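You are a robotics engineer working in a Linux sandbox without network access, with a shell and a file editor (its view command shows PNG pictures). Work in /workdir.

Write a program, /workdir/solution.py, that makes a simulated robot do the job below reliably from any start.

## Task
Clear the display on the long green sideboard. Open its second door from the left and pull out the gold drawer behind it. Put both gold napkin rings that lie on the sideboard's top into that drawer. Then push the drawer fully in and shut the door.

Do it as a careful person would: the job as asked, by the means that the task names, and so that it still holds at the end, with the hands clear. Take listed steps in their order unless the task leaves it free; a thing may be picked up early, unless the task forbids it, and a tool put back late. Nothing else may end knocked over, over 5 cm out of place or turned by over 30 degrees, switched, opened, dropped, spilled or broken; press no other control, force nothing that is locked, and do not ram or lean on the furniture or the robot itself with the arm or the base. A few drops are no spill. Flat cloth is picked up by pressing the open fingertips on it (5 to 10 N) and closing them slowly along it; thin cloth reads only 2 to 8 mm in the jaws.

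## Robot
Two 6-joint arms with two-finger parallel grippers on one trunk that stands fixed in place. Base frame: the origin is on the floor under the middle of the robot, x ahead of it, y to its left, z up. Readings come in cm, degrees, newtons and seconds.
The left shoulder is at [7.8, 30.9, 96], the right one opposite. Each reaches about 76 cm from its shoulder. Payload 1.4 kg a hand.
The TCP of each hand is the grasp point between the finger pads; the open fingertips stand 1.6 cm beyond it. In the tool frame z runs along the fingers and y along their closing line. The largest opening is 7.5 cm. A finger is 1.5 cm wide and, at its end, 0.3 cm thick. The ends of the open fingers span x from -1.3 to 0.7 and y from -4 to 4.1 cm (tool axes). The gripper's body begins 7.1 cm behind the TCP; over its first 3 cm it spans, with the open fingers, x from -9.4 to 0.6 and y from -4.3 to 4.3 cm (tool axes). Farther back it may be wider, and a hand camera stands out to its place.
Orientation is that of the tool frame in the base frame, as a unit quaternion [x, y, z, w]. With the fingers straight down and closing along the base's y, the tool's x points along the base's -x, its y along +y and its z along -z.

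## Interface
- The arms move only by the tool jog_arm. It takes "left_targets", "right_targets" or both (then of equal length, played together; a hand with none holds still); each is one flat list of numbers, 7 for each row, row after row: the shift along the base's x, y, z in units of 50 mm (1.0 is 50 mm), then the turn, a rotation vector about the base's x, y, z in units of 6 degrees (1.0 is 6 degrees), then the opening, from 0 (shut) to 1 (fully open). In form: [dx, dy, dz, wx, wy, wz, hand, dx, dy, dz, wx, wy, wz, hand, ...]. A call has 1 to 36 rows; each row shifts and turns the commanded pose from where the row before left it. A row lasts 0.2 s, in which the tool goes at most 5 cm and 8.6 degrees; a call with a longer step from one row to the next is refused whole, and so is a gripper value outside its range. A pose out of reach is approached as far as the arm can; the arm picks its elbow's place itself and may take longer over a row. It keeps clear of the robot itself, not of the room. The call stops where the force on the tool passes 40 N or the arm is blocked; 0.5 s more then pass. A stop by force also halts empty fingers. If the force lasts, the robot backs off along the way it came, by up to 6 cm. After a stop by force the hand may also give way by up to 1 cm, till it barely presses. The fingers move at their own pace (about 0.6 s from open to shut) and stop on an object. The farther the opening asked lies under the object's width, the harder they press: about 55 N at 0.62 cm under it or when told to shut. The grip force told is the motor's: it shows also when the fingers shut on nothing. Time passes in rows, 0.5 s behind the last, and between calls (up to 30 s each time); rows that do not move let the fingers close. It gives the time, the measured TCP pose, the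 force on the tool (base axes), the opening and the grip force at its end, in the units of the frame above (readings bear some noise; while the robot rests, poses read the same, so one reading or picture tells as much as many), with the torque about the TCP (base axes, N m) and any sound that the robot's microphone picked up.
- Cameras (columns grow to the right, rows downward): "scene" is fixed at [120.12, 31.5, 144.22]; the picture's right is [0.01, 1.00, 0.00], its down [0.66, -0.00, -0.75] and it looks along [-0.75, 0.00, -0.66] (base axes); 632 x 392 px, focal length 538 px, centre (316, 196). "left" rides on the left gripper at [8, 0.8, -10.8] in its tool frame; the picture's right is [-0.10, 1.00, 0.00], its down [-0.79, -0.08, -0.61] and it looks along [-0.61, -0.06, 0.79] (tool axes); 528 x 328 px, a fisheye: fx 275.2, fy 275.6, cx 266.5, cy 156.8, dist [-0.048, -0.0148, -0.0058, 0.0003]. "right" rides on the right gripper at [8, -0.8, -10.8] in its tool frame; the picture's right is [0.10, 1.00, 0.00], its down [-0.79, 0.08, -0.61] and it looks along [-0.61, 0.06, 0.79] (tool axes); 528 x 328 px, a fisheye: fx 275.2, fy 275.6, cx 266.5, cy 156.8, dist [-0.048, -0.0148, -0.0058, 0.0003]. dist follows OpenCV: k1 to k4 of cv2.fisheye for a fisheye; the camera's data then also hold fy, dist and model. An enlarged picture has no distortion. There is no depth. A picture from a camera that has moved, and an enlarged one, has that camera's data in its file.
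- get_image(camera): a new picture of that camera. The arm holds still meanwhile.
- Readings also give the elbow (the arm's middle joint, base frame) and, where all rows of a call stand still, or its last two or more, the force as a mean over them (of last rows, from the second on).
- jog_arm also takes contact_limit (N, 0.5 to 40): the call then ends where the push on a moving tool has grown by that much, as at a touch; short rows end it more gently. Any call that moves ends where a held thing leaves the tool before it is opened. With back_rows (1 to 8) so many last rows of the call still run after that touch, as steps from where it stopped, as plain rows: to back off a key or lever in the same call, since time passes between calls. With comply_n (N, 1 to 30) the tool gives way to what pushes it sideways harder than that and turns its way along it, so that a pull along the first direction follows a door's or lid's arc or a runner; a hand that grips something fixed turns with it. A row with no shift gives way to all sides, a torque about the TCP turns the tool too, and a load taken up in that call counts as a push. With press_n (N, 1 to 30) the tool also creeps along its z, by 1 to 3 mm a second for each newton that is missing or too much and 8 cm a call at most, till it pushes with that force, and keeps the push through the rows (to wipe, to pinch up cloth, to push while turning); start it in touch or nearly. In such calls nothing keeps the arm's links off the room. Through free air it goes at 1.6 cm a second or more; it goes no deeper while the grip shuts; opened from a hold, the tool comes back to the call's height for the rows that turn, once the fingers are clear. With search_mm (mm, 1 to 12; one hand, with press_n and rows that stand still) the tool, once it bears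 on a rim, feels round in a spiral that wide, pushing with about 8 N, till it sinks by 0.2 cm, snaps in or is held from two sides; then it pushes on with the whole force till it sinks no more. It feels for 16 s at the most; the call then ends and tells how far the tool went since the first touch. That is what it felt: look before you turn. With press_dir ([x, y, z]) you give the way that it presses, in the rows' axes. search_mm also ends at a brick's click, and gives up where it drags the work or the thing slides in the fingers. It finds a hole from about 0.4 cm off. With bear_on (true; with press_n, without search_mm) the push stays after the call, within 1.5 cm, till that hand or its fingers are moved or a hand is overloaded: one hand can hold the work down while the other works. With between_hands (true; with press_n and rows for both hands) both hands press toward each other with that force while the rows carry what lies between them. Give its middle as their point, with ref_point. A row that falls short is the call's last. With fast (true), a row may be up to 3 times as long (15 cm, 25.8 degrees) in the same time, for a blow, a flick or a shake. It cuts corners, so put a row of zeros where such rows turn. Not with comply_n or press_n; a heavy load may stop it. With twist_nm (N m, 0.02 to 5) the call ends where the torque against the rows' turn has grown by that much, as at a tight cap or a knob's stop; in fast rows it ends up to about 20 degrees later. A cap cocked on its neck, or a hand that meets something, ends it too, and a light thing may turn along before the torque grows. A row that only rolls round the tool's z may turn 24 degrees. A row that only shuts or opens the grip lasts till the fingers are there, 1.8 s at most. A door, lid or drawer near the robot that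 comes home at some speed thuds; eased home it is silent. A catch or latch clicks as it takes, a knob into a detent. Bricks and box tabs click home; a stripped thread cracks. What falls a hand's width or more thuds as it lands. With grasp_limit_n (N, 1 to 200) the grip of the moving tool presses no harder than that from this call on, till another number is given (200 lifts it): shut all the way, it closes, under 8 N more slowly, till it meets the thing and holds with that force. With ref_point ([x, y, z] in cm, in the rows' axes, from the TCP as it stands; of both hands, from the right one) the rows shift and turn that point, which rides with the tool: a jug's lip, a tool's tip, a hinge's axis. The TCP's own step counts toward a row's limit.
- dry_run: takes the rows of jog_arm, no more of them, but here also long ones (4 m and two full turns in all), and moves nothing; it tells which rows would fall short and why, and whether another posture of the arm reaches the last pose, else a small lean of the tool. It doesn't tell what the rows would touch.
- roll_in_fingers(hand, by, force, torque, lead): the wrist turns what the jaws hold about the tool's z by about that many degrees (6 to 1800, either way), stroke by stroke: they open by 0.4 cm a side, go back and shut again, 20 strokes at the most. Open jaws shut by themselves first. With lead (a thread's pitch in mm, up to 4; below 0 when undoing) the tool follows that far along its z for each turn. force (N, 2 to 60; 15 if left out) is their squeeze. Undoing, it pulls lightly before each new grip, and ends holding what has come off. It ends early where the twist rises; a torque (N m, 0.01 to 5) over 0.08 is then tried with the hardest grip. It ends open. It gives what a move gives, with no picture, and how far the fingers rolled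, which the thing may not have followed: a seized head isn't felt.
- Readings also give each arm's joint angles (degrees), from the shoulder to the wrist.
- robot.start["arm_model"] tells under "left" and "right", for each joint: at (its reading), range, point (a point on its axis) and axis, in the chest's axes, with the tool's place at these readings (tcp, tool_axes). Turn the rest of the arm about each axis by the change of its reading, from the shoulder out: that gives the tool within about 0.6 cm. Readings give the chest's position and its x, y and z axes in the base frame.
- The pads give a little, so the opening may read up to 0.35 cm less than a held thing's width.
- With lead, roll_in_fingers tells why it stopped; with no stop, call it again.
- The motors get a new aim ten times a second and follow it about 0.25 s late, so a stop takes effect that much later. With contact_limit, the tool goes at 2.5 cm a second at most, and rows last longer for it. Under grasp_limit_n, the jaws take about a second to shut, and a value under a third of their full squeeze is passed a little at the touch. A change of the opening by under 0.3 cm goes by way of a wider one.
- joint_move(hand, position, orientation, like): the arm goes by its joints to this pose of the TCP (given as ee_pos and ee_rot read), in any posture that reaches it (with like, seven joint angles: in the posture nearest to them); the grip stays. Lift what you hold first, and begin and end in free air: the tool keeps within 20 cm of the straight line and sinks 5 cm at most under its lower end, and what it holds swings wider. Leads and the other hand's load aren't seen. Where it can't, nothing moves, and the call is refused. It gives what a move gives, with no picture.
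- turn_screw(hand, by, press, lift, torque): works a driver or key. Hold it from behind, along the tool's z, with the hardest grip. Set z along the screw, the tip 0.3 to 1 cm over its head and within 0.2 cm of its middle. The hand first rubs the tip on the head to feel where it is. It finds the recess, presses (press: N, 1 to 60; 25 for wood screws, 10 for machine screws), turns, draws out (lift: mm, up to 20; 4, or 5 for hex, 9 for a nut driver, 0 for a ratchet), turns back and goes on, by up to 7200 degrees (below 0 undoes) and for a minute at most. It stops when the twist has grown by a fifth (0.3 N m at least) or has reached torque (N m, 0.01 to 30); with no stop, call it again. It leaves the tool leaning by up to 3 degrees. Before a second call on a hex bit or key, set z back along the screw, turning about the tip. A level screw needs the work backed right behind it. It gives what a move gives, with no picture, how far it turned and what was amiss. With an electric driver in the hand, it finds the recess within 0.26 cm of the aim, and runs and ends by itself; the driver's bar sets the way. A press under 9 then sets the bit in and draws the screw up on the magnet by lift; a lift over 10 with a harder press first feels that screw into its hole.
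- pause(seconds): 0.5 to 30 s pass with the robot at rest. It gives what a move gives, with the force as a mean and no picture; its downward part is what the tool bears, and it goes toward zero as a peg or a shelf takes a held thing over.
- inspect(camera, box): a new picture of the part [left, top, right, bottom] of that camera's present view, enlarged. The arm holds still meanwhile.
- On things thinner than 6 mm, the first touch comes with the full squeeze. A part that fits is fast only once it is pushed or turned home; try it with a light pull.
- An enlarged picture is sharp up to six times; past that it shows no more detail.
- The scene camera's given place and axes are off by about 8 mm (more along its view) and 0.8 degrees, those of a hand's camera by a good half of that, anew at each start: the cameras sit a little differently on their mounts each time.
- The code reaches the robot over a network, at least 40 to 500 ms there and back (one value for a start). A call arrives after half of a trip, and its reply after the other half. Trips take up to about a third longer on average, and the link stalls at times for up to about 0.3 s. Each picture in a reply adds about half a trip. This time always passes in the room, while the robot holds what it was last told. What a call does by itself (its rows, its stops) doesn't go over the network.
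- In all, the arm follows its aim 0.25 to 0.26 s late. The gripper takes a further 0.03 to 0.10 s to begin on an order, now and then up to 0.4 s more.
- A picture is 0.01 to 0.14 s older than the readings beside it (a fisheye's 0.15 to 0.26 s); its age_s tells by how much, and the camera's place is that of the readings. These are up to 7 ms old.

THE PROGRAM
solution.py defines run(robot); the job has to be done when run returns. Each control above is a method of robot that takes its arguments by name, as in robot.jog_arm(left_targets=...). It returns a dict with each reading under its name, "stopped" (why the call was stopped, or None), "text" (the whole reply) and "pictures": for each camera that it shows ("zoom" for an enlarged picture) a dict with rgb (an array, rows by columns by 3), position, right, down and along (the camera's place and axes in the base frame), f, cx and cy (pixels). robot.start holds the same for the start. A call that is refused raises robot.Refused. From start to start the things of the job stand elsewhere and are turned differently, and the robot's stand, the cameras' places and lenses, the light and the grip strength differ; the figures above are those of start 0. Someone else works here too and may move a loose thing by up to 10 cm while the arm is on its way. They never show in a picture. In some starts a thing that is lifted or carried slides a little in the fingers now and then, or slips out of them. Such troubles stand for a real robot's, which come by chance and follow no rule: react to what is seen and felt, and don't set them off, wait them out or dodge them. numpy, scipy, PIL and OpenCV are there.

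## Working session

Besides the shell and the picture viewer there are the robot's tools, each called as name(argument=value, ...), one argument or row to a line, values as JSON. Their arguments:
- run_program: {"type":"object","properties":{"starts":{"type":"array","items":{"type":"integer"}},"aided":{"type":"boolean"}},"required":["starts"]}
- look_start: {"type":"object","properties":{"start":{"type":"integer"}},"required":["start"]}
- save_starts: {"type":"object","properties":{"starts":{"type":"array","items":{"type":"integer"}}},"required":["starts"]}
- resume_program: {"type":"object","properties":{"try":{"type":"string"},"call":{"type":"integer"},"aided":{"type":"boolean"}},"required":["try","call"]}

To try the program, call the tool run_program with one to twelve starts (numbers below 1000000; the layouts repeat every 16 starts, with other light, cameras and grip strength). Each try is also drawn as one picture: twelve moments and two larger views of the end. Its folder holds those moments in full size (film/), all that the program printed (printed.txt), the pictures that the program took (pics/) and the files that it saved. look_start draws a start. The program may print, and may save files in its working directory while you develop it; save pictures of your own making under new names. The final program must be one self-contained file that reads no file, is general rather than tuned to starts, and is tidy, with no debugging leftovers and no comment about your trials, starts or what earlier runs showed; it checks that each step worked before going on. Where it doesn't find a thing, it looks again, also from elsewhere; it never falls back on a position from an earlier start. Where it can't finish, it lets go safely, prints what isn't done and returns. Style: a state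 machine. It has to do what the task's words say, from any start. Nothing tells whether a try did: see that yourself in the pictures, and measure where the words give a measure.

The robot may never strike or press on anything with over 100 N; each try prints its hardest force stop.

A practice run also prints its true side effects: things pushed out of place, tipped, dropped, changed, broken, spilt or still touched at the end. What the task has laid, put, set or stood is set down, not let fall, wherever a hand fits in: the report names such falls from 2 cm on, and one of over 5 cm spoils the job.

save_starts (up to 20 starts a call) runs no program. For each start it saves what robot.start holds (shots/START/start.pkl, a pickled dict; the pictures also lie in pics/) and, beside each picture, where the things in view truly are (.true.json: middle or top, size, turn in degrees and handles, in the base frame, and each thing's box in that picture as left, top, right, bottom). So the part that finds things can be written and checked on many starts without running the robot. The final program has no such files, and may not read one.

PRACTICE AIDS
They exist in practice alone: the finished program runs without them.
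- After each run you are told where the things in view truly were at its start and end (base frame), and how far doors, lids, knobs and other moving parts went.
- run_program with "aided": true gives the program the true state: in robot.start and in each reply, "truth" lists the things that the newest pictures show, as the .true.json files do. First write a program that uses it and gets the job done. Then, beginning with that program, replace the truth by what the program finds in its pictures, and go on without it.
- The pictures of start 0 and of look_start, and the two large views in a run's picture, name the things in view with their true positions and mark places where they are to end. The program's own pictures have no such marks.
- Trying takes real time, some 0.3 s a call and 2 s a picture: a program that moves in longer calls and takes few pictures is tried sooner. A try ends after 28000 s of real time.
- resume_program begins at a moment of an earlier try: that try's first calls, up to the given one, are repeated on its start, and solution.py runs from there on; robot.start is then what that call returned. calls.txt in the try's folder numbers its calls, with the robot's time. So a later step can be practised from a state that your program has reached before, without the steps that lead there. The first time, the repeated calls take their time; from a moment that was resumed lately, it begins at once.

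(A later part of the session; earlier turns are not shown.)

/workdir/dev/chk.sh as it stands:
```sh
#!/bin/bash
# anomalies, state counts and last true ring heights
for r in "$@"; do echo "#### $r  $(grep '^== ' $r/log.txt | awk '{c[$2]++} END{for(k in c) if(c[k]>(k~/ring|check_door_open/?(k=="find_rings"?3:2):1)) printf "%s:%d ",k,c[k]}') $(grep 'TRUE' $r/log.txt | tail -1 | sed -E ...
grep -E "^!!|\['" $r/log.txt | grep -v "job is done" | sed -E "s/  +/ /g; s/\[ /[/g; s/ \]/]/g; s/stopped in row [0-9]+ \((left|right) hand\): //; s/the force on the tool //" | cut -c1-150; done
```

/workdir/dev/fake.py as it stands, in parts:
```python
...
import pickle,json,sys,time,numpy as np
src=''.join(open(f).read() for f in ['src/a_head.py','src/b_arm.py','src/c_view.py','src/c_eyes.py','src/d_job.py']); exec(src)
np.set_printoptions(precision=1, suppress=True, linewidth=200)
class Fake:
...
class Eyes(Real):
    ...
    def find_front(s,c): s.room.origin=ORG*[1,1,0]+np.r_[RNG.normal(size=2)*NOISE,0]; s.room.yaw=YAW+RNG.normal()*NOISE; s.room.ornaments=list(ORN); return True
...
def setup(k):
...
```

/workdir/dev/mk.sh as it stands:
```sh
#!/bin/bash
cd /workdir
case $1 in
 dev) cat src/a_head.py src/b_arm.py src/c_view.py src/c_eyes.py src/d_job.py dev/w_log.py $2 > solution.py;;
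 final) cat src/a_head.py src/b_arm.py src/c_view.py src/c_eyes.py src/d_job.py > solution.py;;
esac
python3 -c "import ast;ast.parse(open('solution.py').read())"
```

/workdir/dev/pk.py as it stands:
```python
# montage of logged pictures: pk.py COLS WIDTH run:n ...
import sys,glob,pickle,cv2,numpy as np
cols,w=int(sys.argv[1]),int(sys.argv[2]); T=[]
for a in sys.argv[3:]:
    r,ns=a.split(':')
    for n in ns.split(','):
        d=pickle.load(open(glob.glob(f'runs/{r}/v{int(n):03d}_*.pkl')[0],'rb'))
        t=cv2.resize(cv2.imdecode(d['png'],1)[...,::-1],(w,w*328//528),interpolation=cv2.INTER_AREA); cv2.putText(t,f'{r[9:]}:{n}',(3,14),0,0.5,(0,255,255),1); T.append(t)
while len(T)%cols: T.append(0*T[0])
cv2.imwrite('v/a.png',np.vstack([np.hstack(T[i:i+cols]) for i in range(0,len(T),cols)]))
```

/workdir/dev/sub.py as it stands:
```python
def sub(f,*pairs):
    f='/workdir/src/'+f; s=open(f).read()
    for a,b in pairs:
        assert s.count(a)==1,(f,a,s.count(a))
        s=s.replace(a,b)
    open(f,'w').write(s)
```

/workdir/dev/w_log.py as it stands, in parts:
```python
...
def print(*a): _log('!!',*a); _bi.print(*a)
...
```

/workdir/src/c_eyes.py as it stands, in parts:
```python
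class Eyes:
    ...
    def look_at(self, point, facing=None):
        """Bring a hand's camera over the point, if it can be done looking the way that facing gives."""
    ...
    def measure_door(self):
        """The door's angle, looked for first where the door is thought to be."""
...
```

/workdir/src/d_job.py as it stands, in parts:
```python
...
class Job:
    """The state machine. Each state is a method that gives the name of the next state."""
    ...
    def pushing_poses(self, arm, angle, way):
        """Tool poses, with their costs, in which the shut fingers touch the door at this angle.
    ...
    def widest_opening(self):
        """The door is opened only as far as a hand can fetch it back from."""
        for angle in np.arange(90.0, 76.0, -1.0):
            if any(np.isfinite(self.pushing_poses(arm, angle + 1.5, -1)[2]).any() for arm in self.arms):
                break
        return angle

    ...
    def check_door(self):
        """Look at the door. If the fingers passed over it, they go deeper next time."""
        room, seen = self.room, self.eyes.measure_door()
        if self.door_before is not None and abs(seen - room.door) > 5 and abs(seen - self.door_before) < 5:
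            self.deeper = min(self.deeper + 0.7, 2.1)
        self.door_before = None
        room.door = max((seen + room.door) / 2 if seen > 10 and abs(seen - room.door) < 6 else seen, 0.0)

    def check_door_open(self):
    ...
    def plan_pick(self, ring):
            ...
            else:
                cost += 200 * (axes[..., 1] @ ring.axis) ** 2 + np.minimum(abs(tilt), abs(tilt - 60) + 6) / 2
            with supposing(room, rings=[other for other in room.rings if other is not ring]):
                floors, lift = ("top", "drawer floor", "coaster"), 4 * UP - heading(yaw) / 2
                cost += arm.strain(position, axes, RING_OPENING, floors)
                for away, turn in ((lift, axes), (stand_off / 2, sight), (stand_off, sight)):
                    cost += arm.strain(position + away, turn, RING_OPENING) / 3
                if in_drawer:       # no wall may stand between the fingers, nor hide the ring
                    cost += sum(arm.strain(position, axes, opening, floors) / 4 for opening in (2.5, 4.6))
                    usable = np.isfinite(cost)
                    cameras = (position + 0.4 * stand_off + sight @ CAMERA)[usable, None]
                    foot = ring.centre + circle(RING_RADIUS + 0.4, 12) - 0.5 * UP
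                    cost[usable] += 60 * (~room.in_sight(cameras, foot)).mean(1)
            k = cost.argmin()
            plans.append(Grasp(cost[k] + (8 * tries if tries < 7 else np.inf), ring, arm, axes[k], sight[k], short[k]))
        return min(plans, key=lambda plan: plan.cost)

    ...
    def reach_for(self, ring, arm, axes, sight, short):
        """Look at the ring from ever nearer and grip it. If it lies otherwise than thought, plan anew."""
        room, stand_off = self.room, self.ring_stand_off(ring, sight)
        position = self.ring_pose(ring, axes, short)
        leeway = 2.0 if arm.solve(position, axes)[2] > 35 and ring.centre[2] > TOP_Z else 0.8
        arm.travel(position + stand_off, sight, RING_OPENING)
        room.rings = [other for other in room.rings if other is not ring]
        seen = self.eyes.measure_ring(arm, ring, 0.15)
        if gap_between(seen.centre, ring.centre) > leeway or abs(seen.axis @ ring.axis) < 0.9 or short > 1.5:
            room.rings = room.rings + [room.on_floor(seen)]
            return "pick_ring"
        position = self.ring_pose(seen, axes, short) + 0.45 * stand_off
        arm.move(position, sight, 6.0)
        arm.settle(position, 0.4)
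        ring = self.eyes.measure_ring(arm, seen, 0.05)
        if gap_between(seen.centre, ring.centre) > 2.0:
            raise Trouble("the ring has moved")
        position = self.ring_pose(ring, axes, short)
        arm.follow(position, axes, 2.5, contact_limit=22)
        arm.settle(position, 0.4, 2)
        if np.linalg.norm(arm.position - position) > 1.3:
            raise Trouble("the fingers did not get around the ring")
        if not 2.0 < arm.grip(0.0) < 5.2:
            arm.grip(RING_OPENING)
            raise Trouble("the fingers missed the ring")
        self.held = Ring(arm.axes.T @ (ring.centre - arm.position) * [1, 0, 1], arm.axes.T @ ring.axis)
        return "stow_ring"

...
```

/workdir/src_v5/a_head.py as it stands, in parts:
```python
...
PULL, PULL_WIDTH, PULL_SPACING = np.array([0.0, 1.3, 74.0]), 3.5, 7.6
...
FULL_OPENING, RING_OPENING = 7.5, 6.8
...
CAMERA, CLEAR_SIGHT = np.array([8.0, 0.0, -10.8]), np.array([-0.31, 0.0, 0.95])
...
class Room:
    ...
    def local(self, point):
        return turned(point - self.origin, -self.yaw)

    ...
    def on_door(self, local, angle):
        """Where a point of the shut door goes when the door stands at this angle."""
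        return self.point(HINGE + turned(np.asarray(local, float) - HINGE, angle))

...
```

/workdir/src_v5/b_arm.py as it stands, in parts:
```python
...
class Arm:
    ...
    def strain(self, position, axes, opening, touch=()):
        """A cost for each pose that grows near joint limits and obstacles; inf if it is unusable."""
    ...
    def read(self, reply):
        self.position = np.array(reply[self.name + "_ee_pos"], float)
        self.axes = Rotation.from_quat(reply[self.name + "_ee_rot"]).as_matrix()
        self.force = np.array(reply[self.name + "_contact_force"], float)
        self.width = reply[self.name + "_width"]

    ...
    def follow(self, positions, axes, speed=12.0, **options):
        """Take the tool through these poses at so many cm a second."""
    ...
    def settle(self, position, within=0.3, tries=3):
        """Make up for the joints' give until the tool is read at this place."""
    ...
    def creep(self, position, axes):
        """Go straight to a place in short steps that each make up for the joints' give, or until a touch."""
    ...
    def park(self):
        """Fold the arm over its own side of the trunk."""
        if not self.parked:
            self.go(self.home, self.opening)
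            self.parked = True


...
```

```bash
cd /workdir && awk '/== shut_door/{f=1} f' runs/035_start9/log.txt | cut -c1-140 | head -64; grep -A14 '== swing_door_open' runs/035_start9/log.txt | cut -c1-140
```

```text
== shut_door #176
  #177 289s l n=16 [ 49.2 -21.9  81.4] lag [0.3 0.1 0.9] F [-16.   1.   4.] w 0.0 t74 e28 
  #178 290s l n=1 [ 49.1 -21.9  81.2] lag [0.6 0.1 1.5] F [-2.  0.  2.] w 0.0 t74 e29 
  #179 291s l n=1 [ 48.8 -21.8  80.2] lag [0.5 0.3 1.1] F [ 6. -1. -1.] w 0.0 t74 e30 
  #180 294s l n=13 [ 48.6 -22.   73.7] lag [0.4 0.1 0.6] F [-5.  1.  4.] w 0.0 t73 e20 
  #181 295s l n=1 [ 48.6 -21.9  73.6] lag [ 0.2  0.2 -0.1] F [ 7. -3. -3.] w 0.0 t73 e21 
  #182 301s l n=27 [ 36.6 -37.3  72.1] lag [ 0.3  0.6 -1. ] F [ 6. -2. -3.] w 0.0 t47 e36 
  #183 308s l n=35 [ 24.6 -32.   72.4] lag [ 0.2  0.7 -0.6] F [ 1.  0. -1.] w 0.0 t16 e45 
  #184 314s l n=23 [ 14.7 -23.8  72.8] lag [ 0.1  0.3 -0.3] F [ 7. -3. -3.] w 0.0 t6 e78 
  #185 318s l n=17 [  8.3 -12.7  72.8] lag [ 0.1  0.4 -0.1] F [ 2. -0. -3.] w 0.0 t6 e103 
  #186 321s l n=12 [ 5.8 -4.1 72.7] lag [ 0.   0.1 -0.1] F [ 2. -1. -3.] w 0.0 t6 e106 
  #187 325s l n=21 [ 5.7 -1.3 73. ] lag [0.3 0.1 0.3] F [-3. -2.  1.] w 0.0 t7 e105 
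  #188 328s l n=8 [ 5.8 -0.3 73.1] lag [0.4 0.1 0.5] F [-2. -2.  1.] w 0.0 t7 e104 
  #189 329s l n=6 [ 5.8  0.6 73.1] lag [0.4 0.2 0.4] F [-2. -2.  1.] w 0.0 t8 e103 
  #190 331s l n=6 [ 5.8  1.  73.1] lag [ 0.4 -0.2  0.5] F [-3. -4.  2.] w 0.0 t7 e102 
  #191 333s l n=6 [ 5.7  1.  73.2] lag [ 0.3 -1.   0.6] F [-3. -6.  3.] w 0.0 t6 e101 
  #192 335s l n=6 [ 5.7  1.1 73.3] lag [ 0.3 -1.8  0.7] F [-2. -7.  4.] w 0.0 t6 e100 
  #193 337s l n=10 [ 5.3 -1.5 80.1] lag [ 0.   0.  -0.3] F [-1.  2. -4.] w 0.0 t6 e102 
   end shut_door cpu 3.3 door 0.0 drawer 0.0 true [85.9, -0.0]
== check_door_shut #193
  #194 340s l n=5 [-0.5  0.8 90.5] lag [ 0.4 -0.  -0.2] F [ 2. -0. -1.] w 7.5 t1 e95 
 -- door_angle #196 None [85.9, -0.0]
  #197 342s l n=2 [-0.1 -2.8 90.8] lag [0.6 0.4 0.1] F [2. 1. 0.] w 7.5 t2 e99 
 -- door_angle #199 None [85.9, -0.0]
  #200 345s l n=6 [  4. -18.  91.] lag [0.3 0.3 0.2] F [-5.  1. -2.] w 7.5 t2 e93 
 -- door_angle #202 None [85.9, -0.0]
  #203 348s l n=5 [ 10.8 -29.5  90.7] lag [0.1 0.4 0.4] F [-6.  4. -1.] w 7.5 t12 e76 
 -- door_angle #205 80.68520287263946 [85.9, -0.0]
   end check_door_shut cpu 1.2 door 80.7 drawer 0.0 true [85.9, -0.0]
== shut_door #205
  #206 353s l n=12 [ 46.8 -21.9  81.1] lag [0.1 0.2 0.5] F [-11.   0.   3.] w 0.0 t67 e37 
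  #207 354s l n=1 [ 46.9 -21.9  80.7] lag [0.3 0.3 0.6] F [-8.  2.  3.] w 0.0 t68 e36 
  #208 357s l n=13 [ 46.9 -21.9  74.8] lag [0.3 0.3 0.6] F [-8.  1.  4.] w 0.0 t68 e32 
  #209 364s l n=31 [ 32.7 -36.2  72.6] lag [ 0.1  0.5 -0.9] F [ 2. -1. -2.] w 0.0 t36 e38 
  #211 373s l n=38 [ 24.4 -26.4  72.8] lag [ 0.1  0.  -0.3] F [10. -2. -3.] w 0.0 t16 e55 
  #212 378s l n=21 [ 12.1 -19.8  72.8] lag [ 0.3  0.1 -0. ] F [ 5. -2. -2.] w 0.0 t6 e89 
  #213 382s l n=18 [ 6.8 -7.3 72.8] lag [ 0.2 -0.   0.2] F [ 3. -0. -2.] w 0.0 t6 e105 
  #214 383s l n=4 [ 6.3 -4.4 72.9] lag [0.2 0.  0.5] F [-0. -0.  1.] w 0.0 t7 e105 
  #215 388s l n=22 [ 6.1 -1.3 72.8] lag [0.4 0.1 0.6] F [-2. -2.  2.] w 0.0 t7 e104 
  #216 390s l n=8 [ 6.2 -0.3 72.8] lag [0.5 0.1 0.6] F [-2. -2.  2.] w 0.0 t8 e103 
  #217 392s l n=6 [ 6.2  0.4 72.8] lag [0.5 0.1 0.6] F [-3. -2.  1.] w 0.0 t8 e102 
  #218 394s l n=6 [ 6.2  0.9 72.9] lag [ 0.5 -0.3  0.7] F [-4. -3.  3.] w 0.0 t7 e101 
  #219 396s l n=6 [ 6.1  0.9 73. ] lag [ 0.4 -1.1  0.8] F [-4. -6.  3.] w 0.0 t6 e100 
  #220 397s l n=6 [ 6.1  0.9 73.1] lag [ 0.4 -1.9  0.9] F [-3. -7.  4.] w 0.0 t6 e99 
  #221 400s l n=10 [ 6.2 -1.8 79.6] lag [ 0.2 -0.  -0.1] F [-1.  1. -2.] w 0.0 t6 e100 
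   end shut_door cpu 1.3 door 0.0 drawer 0.0 true [80.8, -0.0]
== check_door_shut #221
  #222 403s l n=5 [-0.3  0.6 90.7] lag [ 0.5 -0.2 -0.1] F [ 2. -0. -1.] w 7.5 t2 e95 
 -- door_angle #224 None [80.8, -0.0]
  #225 405s l n=2 [ 0.2 -2.9 91.1] lag [0.8 0.3 0.3] F [4. 2. 1.] w 7.5 t2 e98 
 -- door_angle #227 75.10902059313459 [80.8, -0.0]
   end check_door_shut cpu 1.1 door 75.1 drawer 0.0 true [80.8, -0.0]
== shut_door #227
  #228 412s l n=18 [ 42.2 -38.6  81.6] lag [0.6 0.1 1. ] F [-8.  3.  3.] w 0.0 t62 e29 
  #229 412s l n=1 [ 41.8 -38.5  80.7] lag [0.7 0.2 0.8] F [5. 0. 0.] w 0.0 t62 e33 
  #230 415s l n=13 [ 41.6 -38.5  74.7] lag [0.5 0.2 0.9] F [-8.  3.  3.] w 0.0 t62 e31 
  #231 421s l n=26 [ 33.  -31.9  72.5] lag [ 0.9 -0.6  0.9] F [ 3. -2.  0.] w 0.0 t39 e51 
  #232 428s l n=31 [ 21.9 -24.2  71.7] lag [ 0.4  0.  -0. ] F [ 3. -1. -2.] w 0.0 t17 e69 
  #233 433s l n=21 [ 10.  -16.6  72.4] lag [0.3 0.  0.1] F [ 5. -2. -4.] w 0.0 t7 e98 
  #234 437s l n=17 [ 6.  -4.3 72.5] lag [0.3 0.  0.2] F [ 3. -0. -3.] w 0.0 t7 e106 
  #235 442s l n=22 [ 5.8 -1.4 73. ] lag [ 0.6 -0.   0.6] F [-3. -2.  1.] w 0.0 t7 e105 ['heard: click']
  #236 444s l n=8 [ 6.  -0.2 73. ] lag [0.7 0.1 0.6] F [-2. -2.  1.] w 0.0 t8 e104 
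  #237 446s l n=6 [ 6.   0.5 72.9] lag [0.7 0.  0.6] F [-3. -1.  2.] w 0.0 t8 e102 
  #238 448s l n=6 [ 5.9  0.6 73. ] lag [ 0.6 -0.7  0.6] F [-3. -4.  2.] w 0.0 t7 e102 
== swing_door_open #22
  #23 35s l n=10 [ 6.3 -2.9 78.8] lag [ 0.3 -0.2  0.3] F [ 1. -1.  3.] w 0.0 t15 e112 
  #24 39s l n=13 [ 6.4 -2.7 72.9] lag [ 0.4 -0.   0.3] F [-0. -1.  2.] w 0.0 t15 e114 
  #25 42s l n=16 [  9.3 -14.7  72.7] lag [ 0.  -0.   0.2] F [-5. -1.  3.] w 0.0 t15 e111 
  #26 47s l n=19 [ 20.2 -22.   72.7] lag [0.2 0.2 0.3] F [-4.  1.  2.] w 0.0 t26 e89 
  #27 53s l n=28 [ 27.9 -34.2  72.5] lag [0.2 0.2 0.4] F [-1.  1.  2.] w 0.0 t45 e77 
  #28 58s l n=20 [ 40.9 -34.1  72. ] lag [-0.  -0.5  0.4] F [-5.  2.  4.] w 0.0 t71 e51 
  #29 62s l n=16 [ 44.1 -28.5  72.3] lag [ 0.2 -0.5  0.7] F [-0. -1.  1.] w 0.0 t72 e43 
  #30 64s l n=8 [ 41.8 -28.3  78.3] lag [ 0.2  0.2 -0.6] F [ 9. -1. -5.] w 0.0 t71 e60 
   end swing_door_open cpu 2.1 door 90.0 drawer 0.0 true [89.3, 0.0]
== check_door_open #30
  #31 66s l n=7 [ 32.5 -37.9  88.4] lag [ 0.2  0.1 -1. ] F [ 7. -2. -1.] w 7.49 t39 e30 
 -- door_angle #33 None [89.3, 0.0]
  #34 69s l n=2 [ 33.1 -39.7  86.7] lag [0.1 0.1 0.5] F [-10.   5.  -1.] w 7.49 t40 e25 
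 -- door_angle #36 None [89.3, 0.0]
```

```bash
cd /workdir && for r in runs/02[3-9]* runs/030* runs/033*; do [ -f $r/log.txt ] && awk -v r=$r '/^== /{s=$2} s=="pick_ring" && /stopped/{print r, $0}' $r/log.txt; done | cut -c1-150 | head -30; ls -d runs/02[3-9]*/log.txt runs/030*/log.txt runs/033*/log.txt | wc -l
```

```text
25
```

```bash
cd /workdir && cat > dev/t_wide.py <<'EOF'
import sys; sys.argv=sys.argv[:1]
exec(open('dev/fake.py').read().split("if __name__=='__main__'")[0])
for k in range(16):
    st=setup(k); J=Job(Fake(st)); J.eyes.find_front('scene')
    for arm in J.arms[::-1]: arm.park()
    o=[]
    for a in (84,86,88,90,92,94,96):
        best=[]
        for arm in J.arms:
            c=J.pushing_poses(arm,a,-1)[2].reshape(-1,3)
            best.append(c.min(0))
        o.append(np.min(best,0).round())
    print(k,J.widest_opening(),' | '.join(' '.join('%3.0f'%v for v in x) for x in o))
EOF
python3 dev/t_wide.py; grep -h "end swing_door_open" runs/02[2-9]*/log.txt runs/03*/log.txt | awk '{print $6, $10}' | sort | uniq -c | tr '\n' ';'; for r in runs/02[0-9]* runs/03*; do [ -f $r/log.txt ] && echo $r $(grep -c '^== shut_door' $r/log.txt); done | awk '$2>1'
```

```text
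0 82.0 inf inf  20 | inf inf inf | inf inf inf | inf inf inf | inf inf inf | inf inf inf | inf inf inf
1 90.0   1   3  10 |   1   3  10 |   1   3  10 |   1   3  10 |   1   3  10 |   1   3  10 |   1   3  10
2 90.0   1   3  10 |   1   3  10 |   1   3  10 |   1   3  10 |   1   3  10 |   1   3  10 |   1   3  10
3 90.0   1   3  10 |   1   3  10 |   1   3  10 |   1   3  10 |   1   3  10 |   1   3  10 |   1   3  10
4 90.0   1   3  10 |   1   3  10 |   1   3  10 |   1   3  10 |   1   3  10 |   1   3  10 |   1   3  10
5 90.0   1   3  10 |   1   3  10 |   1   3  10 |   1   3  10 |   1   3  10 |   1   3  10 |   1   3  10
6 90.0   1   3  10 |   1   3  10 |   1   3  10 |   1   3  10 |   1   3  10 |   1   3  10 |   1   3  10
7 90.0   1   3  10 |   1   3  10 |   1   3  10 |   1   3  10 |   1   3  10 |   1   3  10 |   1   3  10
8 90.0   1   3  10 |   1   3  10 |   1   3  10 |   1   3  10 |   1   3  10 |   1   3  10 |   1   3  10
9 90.0 inf  18  13 | inf inf  14 | inf inf  16 | inf inf  18 | inf inf  21 | inf inf inf | inf inf inf
10 90.0   2   4  10 |   2   4  11 |   2   4  11 |   2   4  11 |   2   4  11 |   2   4  11 |   2   4  11
11 90.0   1   3  10 |   1   3  10 |   1   3  10 |   1   3  10 |   1   3  10 |   1   3  10 |   1   3  10
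12 90.0   1   3  10 |   1   3  10 |   1   3  10 |   1   3  10 |   1   3  10 |   1   3  10 |   1   3  10
13 90.0   1   3  10 |   1   3  10 |   1   3  10 |   1   3  10 |   1   3  10 |   1   3  10 |   1   3  10
14 90.0   1   3  10 |   1   3  10 |   1   3  10 |   1   3  10 |   1   3  10 |   1   3  10 |   1   3  10
15 90.0   1   3  10 |   1   3  10 |   1   3  10 |   1   3  10 |   1   3  10 |   1   3  10 |   1   3  10
      1 81.0 [81.2,;      1 90.0 [85.4,;      1 90.0 [85.5,;      1 90.0 [85.8,;      1 90.0 [86.6,;      1 90.0 [86.8,;      1 90.0 [87.4,;      1 90.0 [87.8,;      2 90.0 [87.9,;      2 90.0 [88.2,;      1 90.0 [88.5,;      1 90.0 [88.6,;      3 90.0 [88.7,;      1 90.0 [88.8,;      2 90.0 [89.1,;      1 90.0 [89.2,;      5 90.0 [89.3,;      1 90.0 [89.4,;      1 90.0 [89.5,;      2 90.0 [89.6,;      1 90.0 [89.8,;      2 90.0 [89.9,;      1 90.0 [90.1,;      1 90.0 [90.4,;      1 90.0 [90.5,;      1 90.0 [91.3,;runs/024_start26 2
runs/027_start66 2
runs/034_start9 3
runs/035_start26 6
runs/035_start9 3
```

```bash
cd /workdir && cat > /tmp/e.py <<'EOF'
exec(open('dev/sub.py').read())
sub('d_job.py',
('''        room, seen = self.room, self.eyes.measure_door()
        if self.door_before is not None and abs(seen - room.door) > 5 and abs(seen - self.door_before) < 5:
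            self.deeper = min(self.deeper + 0.7, 2.1)
        self.door_before = None
        room.door = max((seen + room.door) / 2 if seen > 10 and abs(seen - room.door) < 6 else seen, 0.0)
''','''        room, seen, doubt = self.room, self.eyes.measure_door(), 6.0
        if self.door_before is not None and abs(seen - room.door) > max(abs(seen - self.door_before), 5):
            room.door, doubt, self.deeper = self.door_before, 10.0, min(self.deeper + 0.7, 2.1)
        self.door_before = None
        room.door = max((seen + room.door) / 2 if seen > 10 and abs(seen - room.door) < doubt else seen, 0.0)
'''),
('''        arm.follow(position, axes, 2.5, contact_limit=22)
        arm.settle(position, 0.4, 2)
''','''        if arm.follow(position, axes, 2.5, contact_limit=22):
            arm.creep(position, axes)
        else:
            arm.settle(position, 0.4, 2)
'''),
('''                    cost += sum(arm.strain(position, axes, opening, floors) / 4 for opening in (2.5, 4.6))
''','''                    cost += sum(arm.strain(position, axes, opening, floors) for opening in (2.5, 4.6, RING_OPENING))
'''))
EOF
python3 /tmp/e.py; cat dev/t_inpick.py | head -40; cat > dev/t_look.py <<'EOF'
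import sys; sys.argv=sys.argv[:1]
exec(open('dev/fake.py').read().split("if __name__=='__main__'")[0])
for k in range(16):
    st=setup(k); J=Job(Fake(st)); J.eyes.find_front('scene'); room=J.room
    for arm in J.arms[::-1]: arm.park()
    J.eyes.view=lambda c:c
    for g in (0,):
        c=J.eyes.look_at(room.on_door(PULL-[3.8,0,0],g),room.yaw+90); arm=J.arms[c=='right']
        cam=arm.position+arm.axes@CAMERA
        print(k,c,room.local(cam),'tilt %.0f'%np.degrees(np.arccos(-arm.axes[2,2])),'facing %.0f'%((np.degrees(np.arctan2(-arm.axes[1,0],-arm.axes[0,0]))-room.yaw-90+180)%360-180))
EOF
python3 dev/t_look.py
```

```text
import sys; sys.argv=sys.argv[:1]
exec(open('dev/fake.py').read().split("if __name__")[0])
for k in (0,1,2,3,8,9,10,11,13):
    st=setup(k); J=Job(Fake(st)); J.eyes.find_front('scene'); room=J.room; room.door=88.; room.drawer=24.; t=time.time()
    room.coasters=[room.point([u,17.8-24,64.4]) for u in (4.8,36.6)]
    n=heading(room.yaw+90); uu=heading(room.yaw); o=[]
    for u,d in ((20,3.3),(20,4.5),(20,7),(20,12),(20,17),(12,3.5),(30,3.5),(2,10),(39,10)):
        r=Ring(room.point([u,DRAWER_FRONT_N-24+d,65.25]),UP); room.rings=[r]; g=J.plan_pick(r); a=g.axes
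        ti=np.degrees(np.arctan2(-a[2,0],-a[2,2])); h=np.cross(a[:,1],UP); sw=np.degrees(np.arctan2(-h@uu,h@n))
        cam=J.ring_pose(r,a,0.)+J.ring_stand_off(r,a)/2+a@CAMERA
        o.append('%s%4.0f/%3.0f c%3.0f h%d'%(g.arm.name[0],sw,ti,g.cost,(~room.in_sight(cam,r.centre+circle(2.2,12))).sum()))
    print('%2d'%k,*o,sep='|')
print(time.time()-t)
0 left [ -5.3  -7.6 101.5] tilt 0 facing -10
1 left [ -4.6 -12.3  99.6] tilt 10 facing -3
2 left [ -4.5  -7.7 101.5] tilt nan facing -4
3 left [ -6.4  -7.3 101.5] tilt 0 facing -17
4 left [ -6.4  -7.3 101.5] tilt 0 facing -17
5 left [ -4.6 -12.3  99.6] tilt 10 facing -3
6 left [ -5.   -7.6 101.5] tilt nan facing -8
7 left [ -5.   -7.6 101.5] tilt 0 facing -8
8 left [ -6.8 -12.   99.6] tilt 10 facing -13
9 left [ -5.   -7.6 101.5] tilt nan facing -8
10 left [ -6.1 -20.1 101.5] tilt 20 facing -6
11 left [ -4.7  -7.6 101.5] tilt nan facing -6
12 left [ -6.8 -12.   99.6] tilt 10 facing -13
13 left [ -5.   -7.6 101.5] tilt 0 facing -8
14 left [ -6.8 -12.   99.6] tilt 10 facing -13
15 left [ -4.5  -7.7 101.5] tilt nan facing -4/workdir/dev/t_look.py:10: RuntimeWarning: invalid value encountered in arccos
  print(k,c,room.local(cam),'tilt %.0f'%np.degrees(np.arccos(-arm.axes[2,2])),'facing %.0f'%((np.degrees(np.arctan2(-arm.axes[1,0],-arm.axes[0,0]))-room.yaw-90+180)%360-180))
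```

```bash
cd /workdir && (python3 dev/t_inpick.py > /tmp/a.txt 2>&1 &) ; python3 dev/fake.py 0 1 2 3 4 5 6 7 8 9 10 11 12 13 14 15 2>&1 | cut -c1-150; cat /tmp/a.txt; dev/mk.sh dev
```

```text
start 0 The job is done.
start 1 The job is done.
start 2 The job is done.
start 3 The job is done.
start 4 The job is done.
start 5 The job is done.
start 6 The job is done.
start 7 The job is done.
start 8 The job is done.
start 9 The job is done.
start 10 The job is done.
start 11 The job is done.
start 12 The job is done.
start 13 The job is done.
start 14 The job is done.
start 15 The job is done.
 0|l  -3/  3 c 69 h7|l  18/ -6 c 33 h0|l -19/ 15 c  4 h0|l -64/ 39 c  1 h0|l -20/ 45 c 34 h0|l   0/-12 c 41 h3|l-165/-15 cinf h0|l -85/-15 c 28 h0|l-162/-15 cinf h0
 1|l   4/ -9 c 50 h4|l   5/-12 c 16 h0|l -13/ 15 c  2 h0|l -68/ 39 c  2 h0|l -34/ 51 c 31 h0|l   0/ -9 c 43 h4|l  -2/ 12 c 91 h9|l -91/-12 c 30 h0|l -91/ 48 c 11 h0
 2|l  -4/ -9 c 52 h4|l  -3/-12 c 16 h0|r  -5/ 15 c  1 h0|l -84/ 36 c  1 h0|l-159/-15 c 35 h0|l  -3/ -9 c 47 h4|r   3/  3 c 55 h6|r  84/ 45 c 22 h0|r -84/ 48 c 18 h0
 3|r  -3/ -9 c 47 h4|r  -3/ -6 c 20 h0|r -12/ 15 c  1 h0|l -91/ 27 c  1 h0|r  20/ 45 c 33 h0|l 180/ 27 c 39 h0|r  -5/ -0 c 51 h6|r  90/ 39 c 15 h0|r -91/ 42 c  9 h0
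 8|l  -5/ -9 c 51 h4|l   6/-12 c 17 h0|l -11/ 15 c  3 h0|l -66/ 39 c  2 h0|l -22/ 45 c 32 h0|l   0/ -9 c 43 h4|l-159/-15 cinf h0|l -93/-12 c 30 h0|l -77/ 48 c 20 h0
 9|l   0/-15 c 48 h3|l   2/-12 c 17 h0|l -15/ 15 c  4 h0|l -89/ 33 c  1 h0|l-153/-15 c 23 h0|l   1/-12 c 43 h3|l-180/-15 cinf h0|l -85/-15 c 27 h0|l -94/ 42 c  9 h0
10|l-124/-15 cinf h0|r   3/ 15 c 60 h7|r  32/ 21 c 10 h0|l -60/ 39 c  2 h0|l-118/-15 cinf h0|l   3/  6 c 59 h7|r   4/  3 c 57 h5|l -94/  3 c 56 h5|r -68/ 42 c 28 h0
11|l  -2/ -9 c 48 h4|l  -1/-12 c 14 h0|l  -8/ 15 c  3 h0|l -63/ 39 c  1 h0|l-138/-15 cinf h0|l   4/ -9 c 47 h4|l   3/  3 c 58 h6|l -86/-12 c 31 h0|l -85/ 42 c 10 h0
13|l  -3/ -0 c 55 h6|l   9/-12 c 24 h0|l  -9/ 15 c  3 h0|l -64/ 39 c  1 h0|l -19/ 45 c 35 h0|l   1/ -9 c 44 h4|l-165/-15 cinf h0|l -94/-12 c 30 h0|l-162/-15 cinf h0
2.2411458492279053
```

run_program(
  starts=[26,9,0,751021],
  aided=true,
)

```text
start 26: the program ran to its end; ended at 308 s after 160 calls; force stops 0; side effects: none; picture: runs/036_start26/film.png
truly, at the start (base frame, cm): second sideboard door middle [66.7, -2.3, 48.4], turned to 0.0 degrees (shut 0.0, open 100.0); napkin ring middle [73.6, 2.0, 77.2], turned 128.0 degrees; napkin ring middle [78.8, 27.2, 77.2], turned -45.0 degrees
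truly, at the end (base frame, cm): second sideboard door middle [66.7, -2.3, 48.4], turned to -0.0 degrees (shut 0.0, open 100.0)
truly, parts that move: second sideboard door turns from 0 (shut) to 100 (open) degrees: 0 at the start, 0 to 89.3 on the way, -0 at the end; first sideboard door turns from 0 (shut) to 108 (open) degrees: 0 at the start, 0 to 0 on the way, 0 at the end; coaster drawer slides from 0 (shut) to 280 (open) mm: 0 at the start, 0 to 231.4 on the way, -0 at the end; napkin drawer slides from 0 (shut) to 280 (open) mm: 0 at the start, 0 to 0 on the way, 0 at the end; left lamp price tag turns from -2 (shut) to 150 (open) degrees: -0 at the start, -0 to -0 on the way, -0 at the end; third sideboard door turns from 0 (shut) to 100 (open) degrees: 0 at the start, 0 to 0 on the way, 0 at the end
stow_ring: the left arm was stopped (stopped in row 5 (left hand): the held thing left the tool; the commanded pose is now the measured one)
The job is done.

start 9: the program ran to its end; ended at 472 s after 261 calls; force stops 0; side effects: none; picture: runs/036_start9/film.png
truly, at the start (base frame, cm): second sideboard door middle [52.3, 46.7, 48.4], turned to 0.0 degrees (shut 0.0, open 100.0); napkin ring middle [35.1, 61.0, 77.2], turned 141.0 degrees; napkin ring middle [26.6, 64.3, 77.2], turned 42.0 degrees; small marble obelisk middle [17.2, 67.0, 80.5], turned 0.0 degrees; left marble lamp middle [4.8, 71.2, 114.3], turned 0.0 degrees
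truly, at the end (base frame, cm): second sideboard door middle [74.4, 21.8, 48.4], turned to 84.9 degrees (shut 0.0, open 100.0); coaster drawer middle [50.9, 69.8, 64.8], slid to -0.0 (shut 0.0, open 28.0); small marble obelisk middle [17.2, 67.0, 80.5], turned 0.0 degrees; left marble lamp middle [4.8, 71.2, 114.3], turned 0.0 degrees
truly, parts that move: second sideboard door turns from 0 (shut) to 100 (open) degrees: 0 at the start, 0 to 88.9 on the way, 84.9 at the end; first sideboard door turns from 0 (shut) to 108 (open) degrees: 0 at the start, 0 to 0 on the way, 0 at the end; coaster drawer slides from 0 (shut) to 280 (open) mm: 0 at the start, 0 to 240.3 on the way, -0 at the end; napkin drawer slides from 0 (shut) to 280 (open) mm: 0 at the start, 0 to 0 on the way, 0 at the end; left lamp price tag turns from -2 (shut) to 150 (open) degrees: -0 at the start, -0 to -0 on the way, -0 at the end; third sideboard door turns from 0 (shut) to 100 (open) degrees: 0 at the start, 0 to 0 on the way, 0 at the end
Not done: shut the door

start 0: the program ran to its end; ended at 274 s after 149 calls; force stops 0; side effects: none; picture: runs/036_start0/film.png
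truly, at the start (base frame, cm): second sideboard door middle [57.3, 61.7, 48.4], turned to 0.0 degrees (shut 0.0, open 100.0); napkin ring middle [34.4, 69.8, 77.2], turned -10.0 degrees; napkin ring middle [27.8, 76.1, 77.2], turned 69.0 degrees; small marble obelisk middle [19.3, 82.0, 80.5], turned 0.0 degrees
truly, at the end (base frame, cm): second sideboard door middle [57.3, 61.7, 48.4], turned to -0.0 degrees (shut 0.0, open 100.0)
truly, parts that move: second sideboard door turns from 0 (shut) to 100 (open) degrees: 0 at the start, 0 to 83.2 on the way, -0 at the end; first sideboard door turns from 0 (shut) to 108 (open) degrees: 0 at the start, 0 to 0 on the way, 0 at the end; coaster drawer slides from 0 (shut) to 280 (open) mm: 0 at the start, 0 to 213.1 on the way, -0 at the end; napkin drawer slides from 0 (shut) to 280 (open) mm: 0 at the start, 0 to 0 on the way, 0 at the end; left lamp price tag turns from -2 (shut) to 150 (open) degrees: -0 at the start, -0 to -0 on the way, -0 at the end
The job is done.

start 751021: the program ran to its end; ended at 334 s after 146 calls; force stops 0; side effects: none; picture: runs/036_start751021/film.png
truly, at the start (base frame, cm): second sideboard door middle [62.9, 17.2, 48.4], turned to 0.0 degrees (shut 0.0, open 100.0); napkin ring middle [71.3, 26.0, 77.2], turned 42.0 degrees; napkin ring middle [70.6, 16.8, 77.2], turned -65.0 degrees; small marble obelisk middle [66.7, 42.2, 80.5], turned -45.0 degrees
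truly, at the end (base frame, cm): second sideboard door middle [62.9, 17.2, 48.4], turned to -0.0 degrees (shut 0.0, open 100.0); left marble lamp middle [46.6, 68.2, 114.3], turned -45.0 degrees; left lamp price tag middle [50.7, 64.1, 111.6], turned to -0.0 degrees (shut -2.0, open 150.0)
truly, parts that move: second sideboard door turns from 0 (shut) to 100 (open) degrees: 0 at the start, 0 to 88.7 on the way, -0 at the end; left lamp price tag turns from -2 (shut) to 150 (open) degrees: -0 at the start, -0 to -0 on the way, -0 at the end; first sideboard door turns from 0 (shut) to 108 (open) degrees: 0 at the start, 0 to 0 on the way, 0 at the end; napkin drawer slides from 0 (shut) to 280 (open) mm: 0 at the start, 0 to 0 on the way, 0 at the end; coaster drawer slides from 0 (shut) to 280 (open) mm: 0 at the start, 0 to 237 on the way, -0 at the end
The job is done.
```

```bash
cd /workdir && awk '/== shut_door/{f=1} f' runs/036_start9/log.txt | awk '/^==|end |door_angle/{print; n=0; next} {n++; if(n<=6) print}' | cut -c1-140 | grep -v "^   end check" | head -70; grep -E "end (swing|check_door_open)|door_angle" runs/036_start9/log.txt | head -8; dev/chk.sh runs/036_*
```

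```text
== shut_door #132
  #133 229s l n=16 [ 49.3 -22.1  81.8] lag [ 0.6 -0.1  1.3] F [ 8. -1.  0.] w 0.0 t72 e24 
  #134 230s l n=2 [ 48.7 -22.   80.4] lag [ 0.5 -0.2  1.1] F [ 4. -1.  0.] w 0.0 t72 e29 
  #135 233s l n=13 [ 48.4 -22.   73.7] lag [ 0.2 -0.2  0.4] F [-6.  1.  4.] w 0.0 t70 e19 
  #136 234s l n=1 [ 48.9 -22.   74.5] lag [ 0.4 -0.2  0.4] F [-2. -1.  1.] w 0.0 t71 e17 
  #137 240s l n=27 [ 36.5 -37.2  72. ] lag [ 0.   0.4 -1.3] F [-2.  0. -2.] w 0.0 t44 e31 
  #138 246s l n=27 [ 27.6 -28.7  72.6] lag [-0.1 -0.  -0.7] F [-5.  0. -1.] w 0.0 t24 e53 
   end shut_door cpu 3.2 door 0.0 drawer 0.0 true [84.9, -0.0]
== check_door_shut #147
  #148 276s l n=7 [ -4.5 -10.3  97. ] lag [ 0.6 -0.2  0. ] F [3. 2. 0.] w 0.0 t3 e101 
  #149 278s l n=11 [-3.7  0.1 91.1] lag [ 0.3 -0.2  0.4] F [ 0. -1.  1.] w 7.49 t0 e104 
 -- door_angle #151 None [84.9, -0.0]
  #152 281s l n=2 [-3.3 -4.1 90.8] lag [ 0.3 -0.   0. ] F [1. 1. 0.] w 7.49 t0 e110 
 -- door_angle #154 None [84.9, -0.0]
  #155 284s l n=6 [  4.1 -19.1  90.8] lag [0.1 0.1 0. ] F [-6.  1. -2.] w 7.49 t0 e96 
 -- door_angle #157 1.7414191914240054 [84.9, -0.0]
== shut_door #157
  #158 288s l n=8 [11.9 -5.7 79. ] lag [ 0.5 -0.5  0.6] F [ 1. -2.  4.] w 0.0 t45 e125 
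  #159 289s l n=1 [11.4 -5.1 78.3] lag [ 0.4 -0.3  0.5] F [ 0. -2.  3.] w 0.0 t45 e127 
  #160 292s l n=13 [11.2 -5.1 72.2] lag [ 0.1 -0.3  0.3] F [-0. -2.  3.] w 0.0 t45 e127 
  #161 294s l n=3 [10.9 -2.9 72.1] lag [ 0.2 -0.4  0.3] F [-1. -2.  2.] w 0.0 t45 e127 
  #162 298s l n=18 [10.5 -0.5 72.2] lag [ 0.2 -0.4  0.2] F [-1. -1.  1.] w 0.0 t45 e126 
  #163 300s l n=8 [10.4  0.4 72.2] lag [ 0.  -0.4  0.2] F [-2. -1.  1.] w 0.0 t45 e126 
   end shut_door cpu 1.2 door 0.0 drawer 0.0 true [84.9, -0.0]
== check_door_shut #168
  #169 313s l n=10 [ -5.  -10.4  96.8] lag [ 0.2 -0.3 -0.1] F [-3.  0. -4.] w 0.0 t2 e102 
  #170 316s l n=11 [-3.6 -0.  91.2] lag [ 0.4 -0.4  0.4] F [-0. -1.  1.] w 7.47 t1 e104 
 -- door_angle #172 None [84.9, -0.0]
  #173 318s l n=2 [-3.1 -4.2 90.9] lag [ 0.5 -0.1  0.2] F [-2. -1.  0.] w 7.47 t0 e110 
 -- door_angle #175 None [84.9, -0.0]
  #176 321s l n=6 [  4.3 -19.5  90.8] lag [ 0.3 -0.3  0.1] F [-5.  1. -0.] w 7.47 t0 e95 
 -- door_angle #178 1.7822818681338117 [84.9, -0.0]
== shut_door #178
  #179 326s l n=8 [12.1 -6.1 78.8] lag [ 0.6 -0.8  0.4] F [ 3. -1.  1.] w 0.0 t45 e125 
  #180 327s l n=1 [11.3 -5.1 78.4] lag [ 0.4 -0.6  0.4] F [ 1. -2.  2.] w 0.0 t45 e127 
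  #181 330s l n=13 [11.  -5.  72.2] lag [ 0.1 -0.4  0.1] F [-4. -1.  5.] w 0.0 t45 e127 
  #182 331s l n=3 [10.7 -2.7 72.3] lag [ 0.2 -0.5  0.2] F [-2. -1.  1.] w 0.0 t45 e127 
  #183 335s l n=18 [10.4 -0.5 72.4] lag [ 0.2 -0.6  0.3] F [-1. -1.  2.] w 0.0 t45 e126 
  #184 337s l n=8 [10.3  0.5 72.4] lag [ 0.1 -0.6  0.3] F [-2. -2.  3.] w 0.0 t45 e126 
   end shut_door cpu 1.1 door 0.0 drawer 0.0 true [84.9, -0.0]
== check_door_shut #188
  #189 349s l n=10 [ -4.9 -10.5  96.7] lag [ 0.3 -0.4 -0.2] F [-2. -1. -3.] w 0.0 t2 e102 
  #190 352s l n=11 [-3.7 -0.2 91.2] lag [ 0.3 -0.5  0.5] F [-1. -3.  1.] w 7.49 t1 e104 
 -- door_angle #192 None [84.9, -0.0]
  #193 354s l n=2 [-3.4 -4.4 90.9] lag [ 0.2 -0.3  0.2] F [3. 4. 1.] w 7.49 t0 e110 
 -- door_angle #195 None [84.9, -0.0]
  #196 357s l n=6 [  3.9 -19.5  91. ] lag [-0.1 -0.3  0.3] F [-5.  1. -2.] w 7.49 t0 e96 
 -- door_angle #198 1.7446490216006072 [84.9, -0.0]
== shut_door #198
  #199 362s l n=8 [11.9 -5.9 79.1] lag [ 0.5 -0.7  0.7] F [ 1. -0.  2.] w 0.0 t45 e125 
  #200 363s l n=1 [11.4 -5.2 78.4] lag [ 0.4 -0.5  0.6] F [ 1. -1.  1.] w 0.0 t45 e127 
  #201 366s l n=13 [11.1 -5.2 72.1] lag [ 0.  -0.5  0.3] F [-1. -1.  2.] w 0.0 t45 e127 
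  #202 367s l n=3 [10.7 -2.9 72.1] lag [ 0.1 -0.5  0.3] F [-2. -1.  3.] w 0.0 t45 e127 
  #203 371s l n=18 [10.4 -0.7 72.2] lag [ 0.  -0.7  0.2] F [-2. -1.  1.] w 0.0 t45 e126 
  #204 373s l n=8 [10.5  0.4 72.4] lag [ 0.1 -0.6  0.4] F [-2. -2.  2.] w 0.0 t45 e125 
   end shut_door cpu 1.5 door 0.0 drawer 0.0 true [84.9, -0.0]
== check_door_shut #209
  #210 387s l n=10 [ -4.9 -10.7  96.8] lag [ 0.3 -0.6 -0.2] F [-1.  1. -2.] w 0.0 t2 e102 
  #211 389s l n=11 [-3.7 -0.3 91.1] lag [ 0.2 -0.6  0.3] F [-1. -1.  1.] w 7.48 t0 e104 
 -- door_angle #213 None [84.9, -0.0]
  #214 392s l n=2 [-3.2 -4.5 90.8] lag [ 0.5 -0.4  0. ] F [2. 2. 2.] w 7.48 t0 e110 
 -- door_angle #216 None [84.9, -0.0]
  #217 395s l n=6 [  4.1 -19.9  91. ] lag [ 0.1 -0.7  0.2] F [-3.  0. -2.] w 7.48 t0 e95 
 -- door_angle #219 1.9392588977476144 [84.9, -0.0]
== shut_door #219
  #220 400s l n=8 [11.8 -6.3 78.9] lag [ 0.4 -1.   0.5] F [ 0. -1.  3.] w 0.0 t45 e126 
  #221 401s l n=1 [11.5 -5.3 78.5] lag [ 0.3 -0.7  0.5] F [ 1. -1.  2.] w 0.0 t46 e127 
  #222 404s l n=13 [11.1 -5.2 72.2] lag [-0.1 -0.7  0.2] F [-1. -0.  3.] w 0.0 t45 e127 
  #223 405s l n=4 [10.9 -2.8 72.3] lag [ 0.1 -0.7  0.3] F [-2. -2.  2.] w 0.0 t45 e127 
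  #224 409s l n=18 [10.6 -0.3 72.4] lag [ 0.1 -0.6  0.3] F [ 0.  0. -1.] w 0.0 t45 e125 
 -- door_angle #23 16.137553052497257 [16.5, 0.0]
   end check_door_open cpu 0.2 door 16.1 drawer 0.0 true [16.5, 0.0]
   end swing_door_open cpu 2.2 door 90.0 drawer 0.0 true [88.9, 0.0]
 -- door_angle #34 None [88.9, 0.0]
 -- door_angle #37 None [88.9, 0.0]
 -- door_angle #40 85.75427207439851 [88.9, 0.0]
   end check_door_open cpu 2.0 door 87.9 drawer 0.0 true [88.9, 0.0]
 -- door_angle #151 None [84.9, -0.0]
#### runs/036_start0  pull_door_ajar:2   [[25.1, -7.7, 65.2], [19.3, -6. , 65.2]]
 #119 196s l n=6 [26.9 5.5 65.6] lag [0. 0. 0.] F [4. 1. -4.] w 0.0 t85 e39 ['changed ']
 #120 201s l n=23 [27.2 5.5 65.4] lag [0. 0. 0.] F [-4. -1. 3.] w 0.0 t85 e38 ['changed']
#### runs/036_start26  pick_ring:4 find_rings:4 stow_ring:3   [[25.6, -3.8, 65.2], [18.3, -6.6, 65.2]]
 #85 147s l n=5 [17.2 6.8 81.4] lag [0. 0. 0.] F [-1. -1. -1.] w 0.0 t65 e39 ['the held thing left the tool; ']
!! stow_ring: the left arm was stopped (the held thing left the tool; the commanded pose is now the measured one)
 #133 235s r n=6 [30.2 5.7 65.4] lag [0. 0. 0.] F [2. -3. 2.] w 0.0 t73 e43 ['changed']
 #134 236s r n=20 [30.1 5.7 65.5] lag [0. 0. 0.] F [-2. 1. -1.] w 0.0 t73 e42 ['changed']
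 #148 276s r n=24 [17. -2.9 72.2] lag [-0.1 0.1 0.4] F [-1. 1. -0.] w 0.0 t72 e69 ['heard: click']
 #153 292s r n=6 [22.6 0.9 72.5] lag [0. 0. 0.] F [0. -1. 0.] w 0.0 t72 e66 ['changed']
 #154 293s r n=14 [22.5 0.9 72.4] lag [0. 0. 0.] F [0. -0. 0.] w 0.0 t72 e65 ['changed']
#### runs/036_start751021    [[16.2, -5.3, 65.2], [24.5, -6.8, 65.2]]
 #118 242s l n=6 [31.1 6.4 65.5] lag [0. 0. 0.] F [1. 1. -1.] w 0.0 t85 e28 ['changed ']
 #135 303s r n=21 [6.2 -4.2 72.4] lag [0.5 -0.1 0.4] F [1. -8. 5.] w 0.0 t60 e48 ['heard: click']
 #139 317s r n=6 [10.5 0.2 71.9] lag [0. 0. 0.] F [0. 4. -2.] w 0.0 t66 e30 ['changed']
 #140 319s r n=13 [10.5 0.3 72.] lag [0. 0. 0.] F [-1. 5. -1.] w 0.0 t65 e27 ['changed']
#### runs/036_start9  shut_door:6 pick_ring:3 check_door_shut:6   [[18.7, -6.7, 65.2], [25.1, -8.2, 65.2]]
 #124 211s l n=6 [30.3 5.8 65.4] lag [0.7 -2. -0.4] F [-3. -6. 3.] w 0.0 t84 e65 ['heard: thud']
!! Not done: shut the door
```

```bash
cd /workdir && python3 dev/pk.py 2 528 036_start9:151,157,34,40
```

```text
(no output)
```

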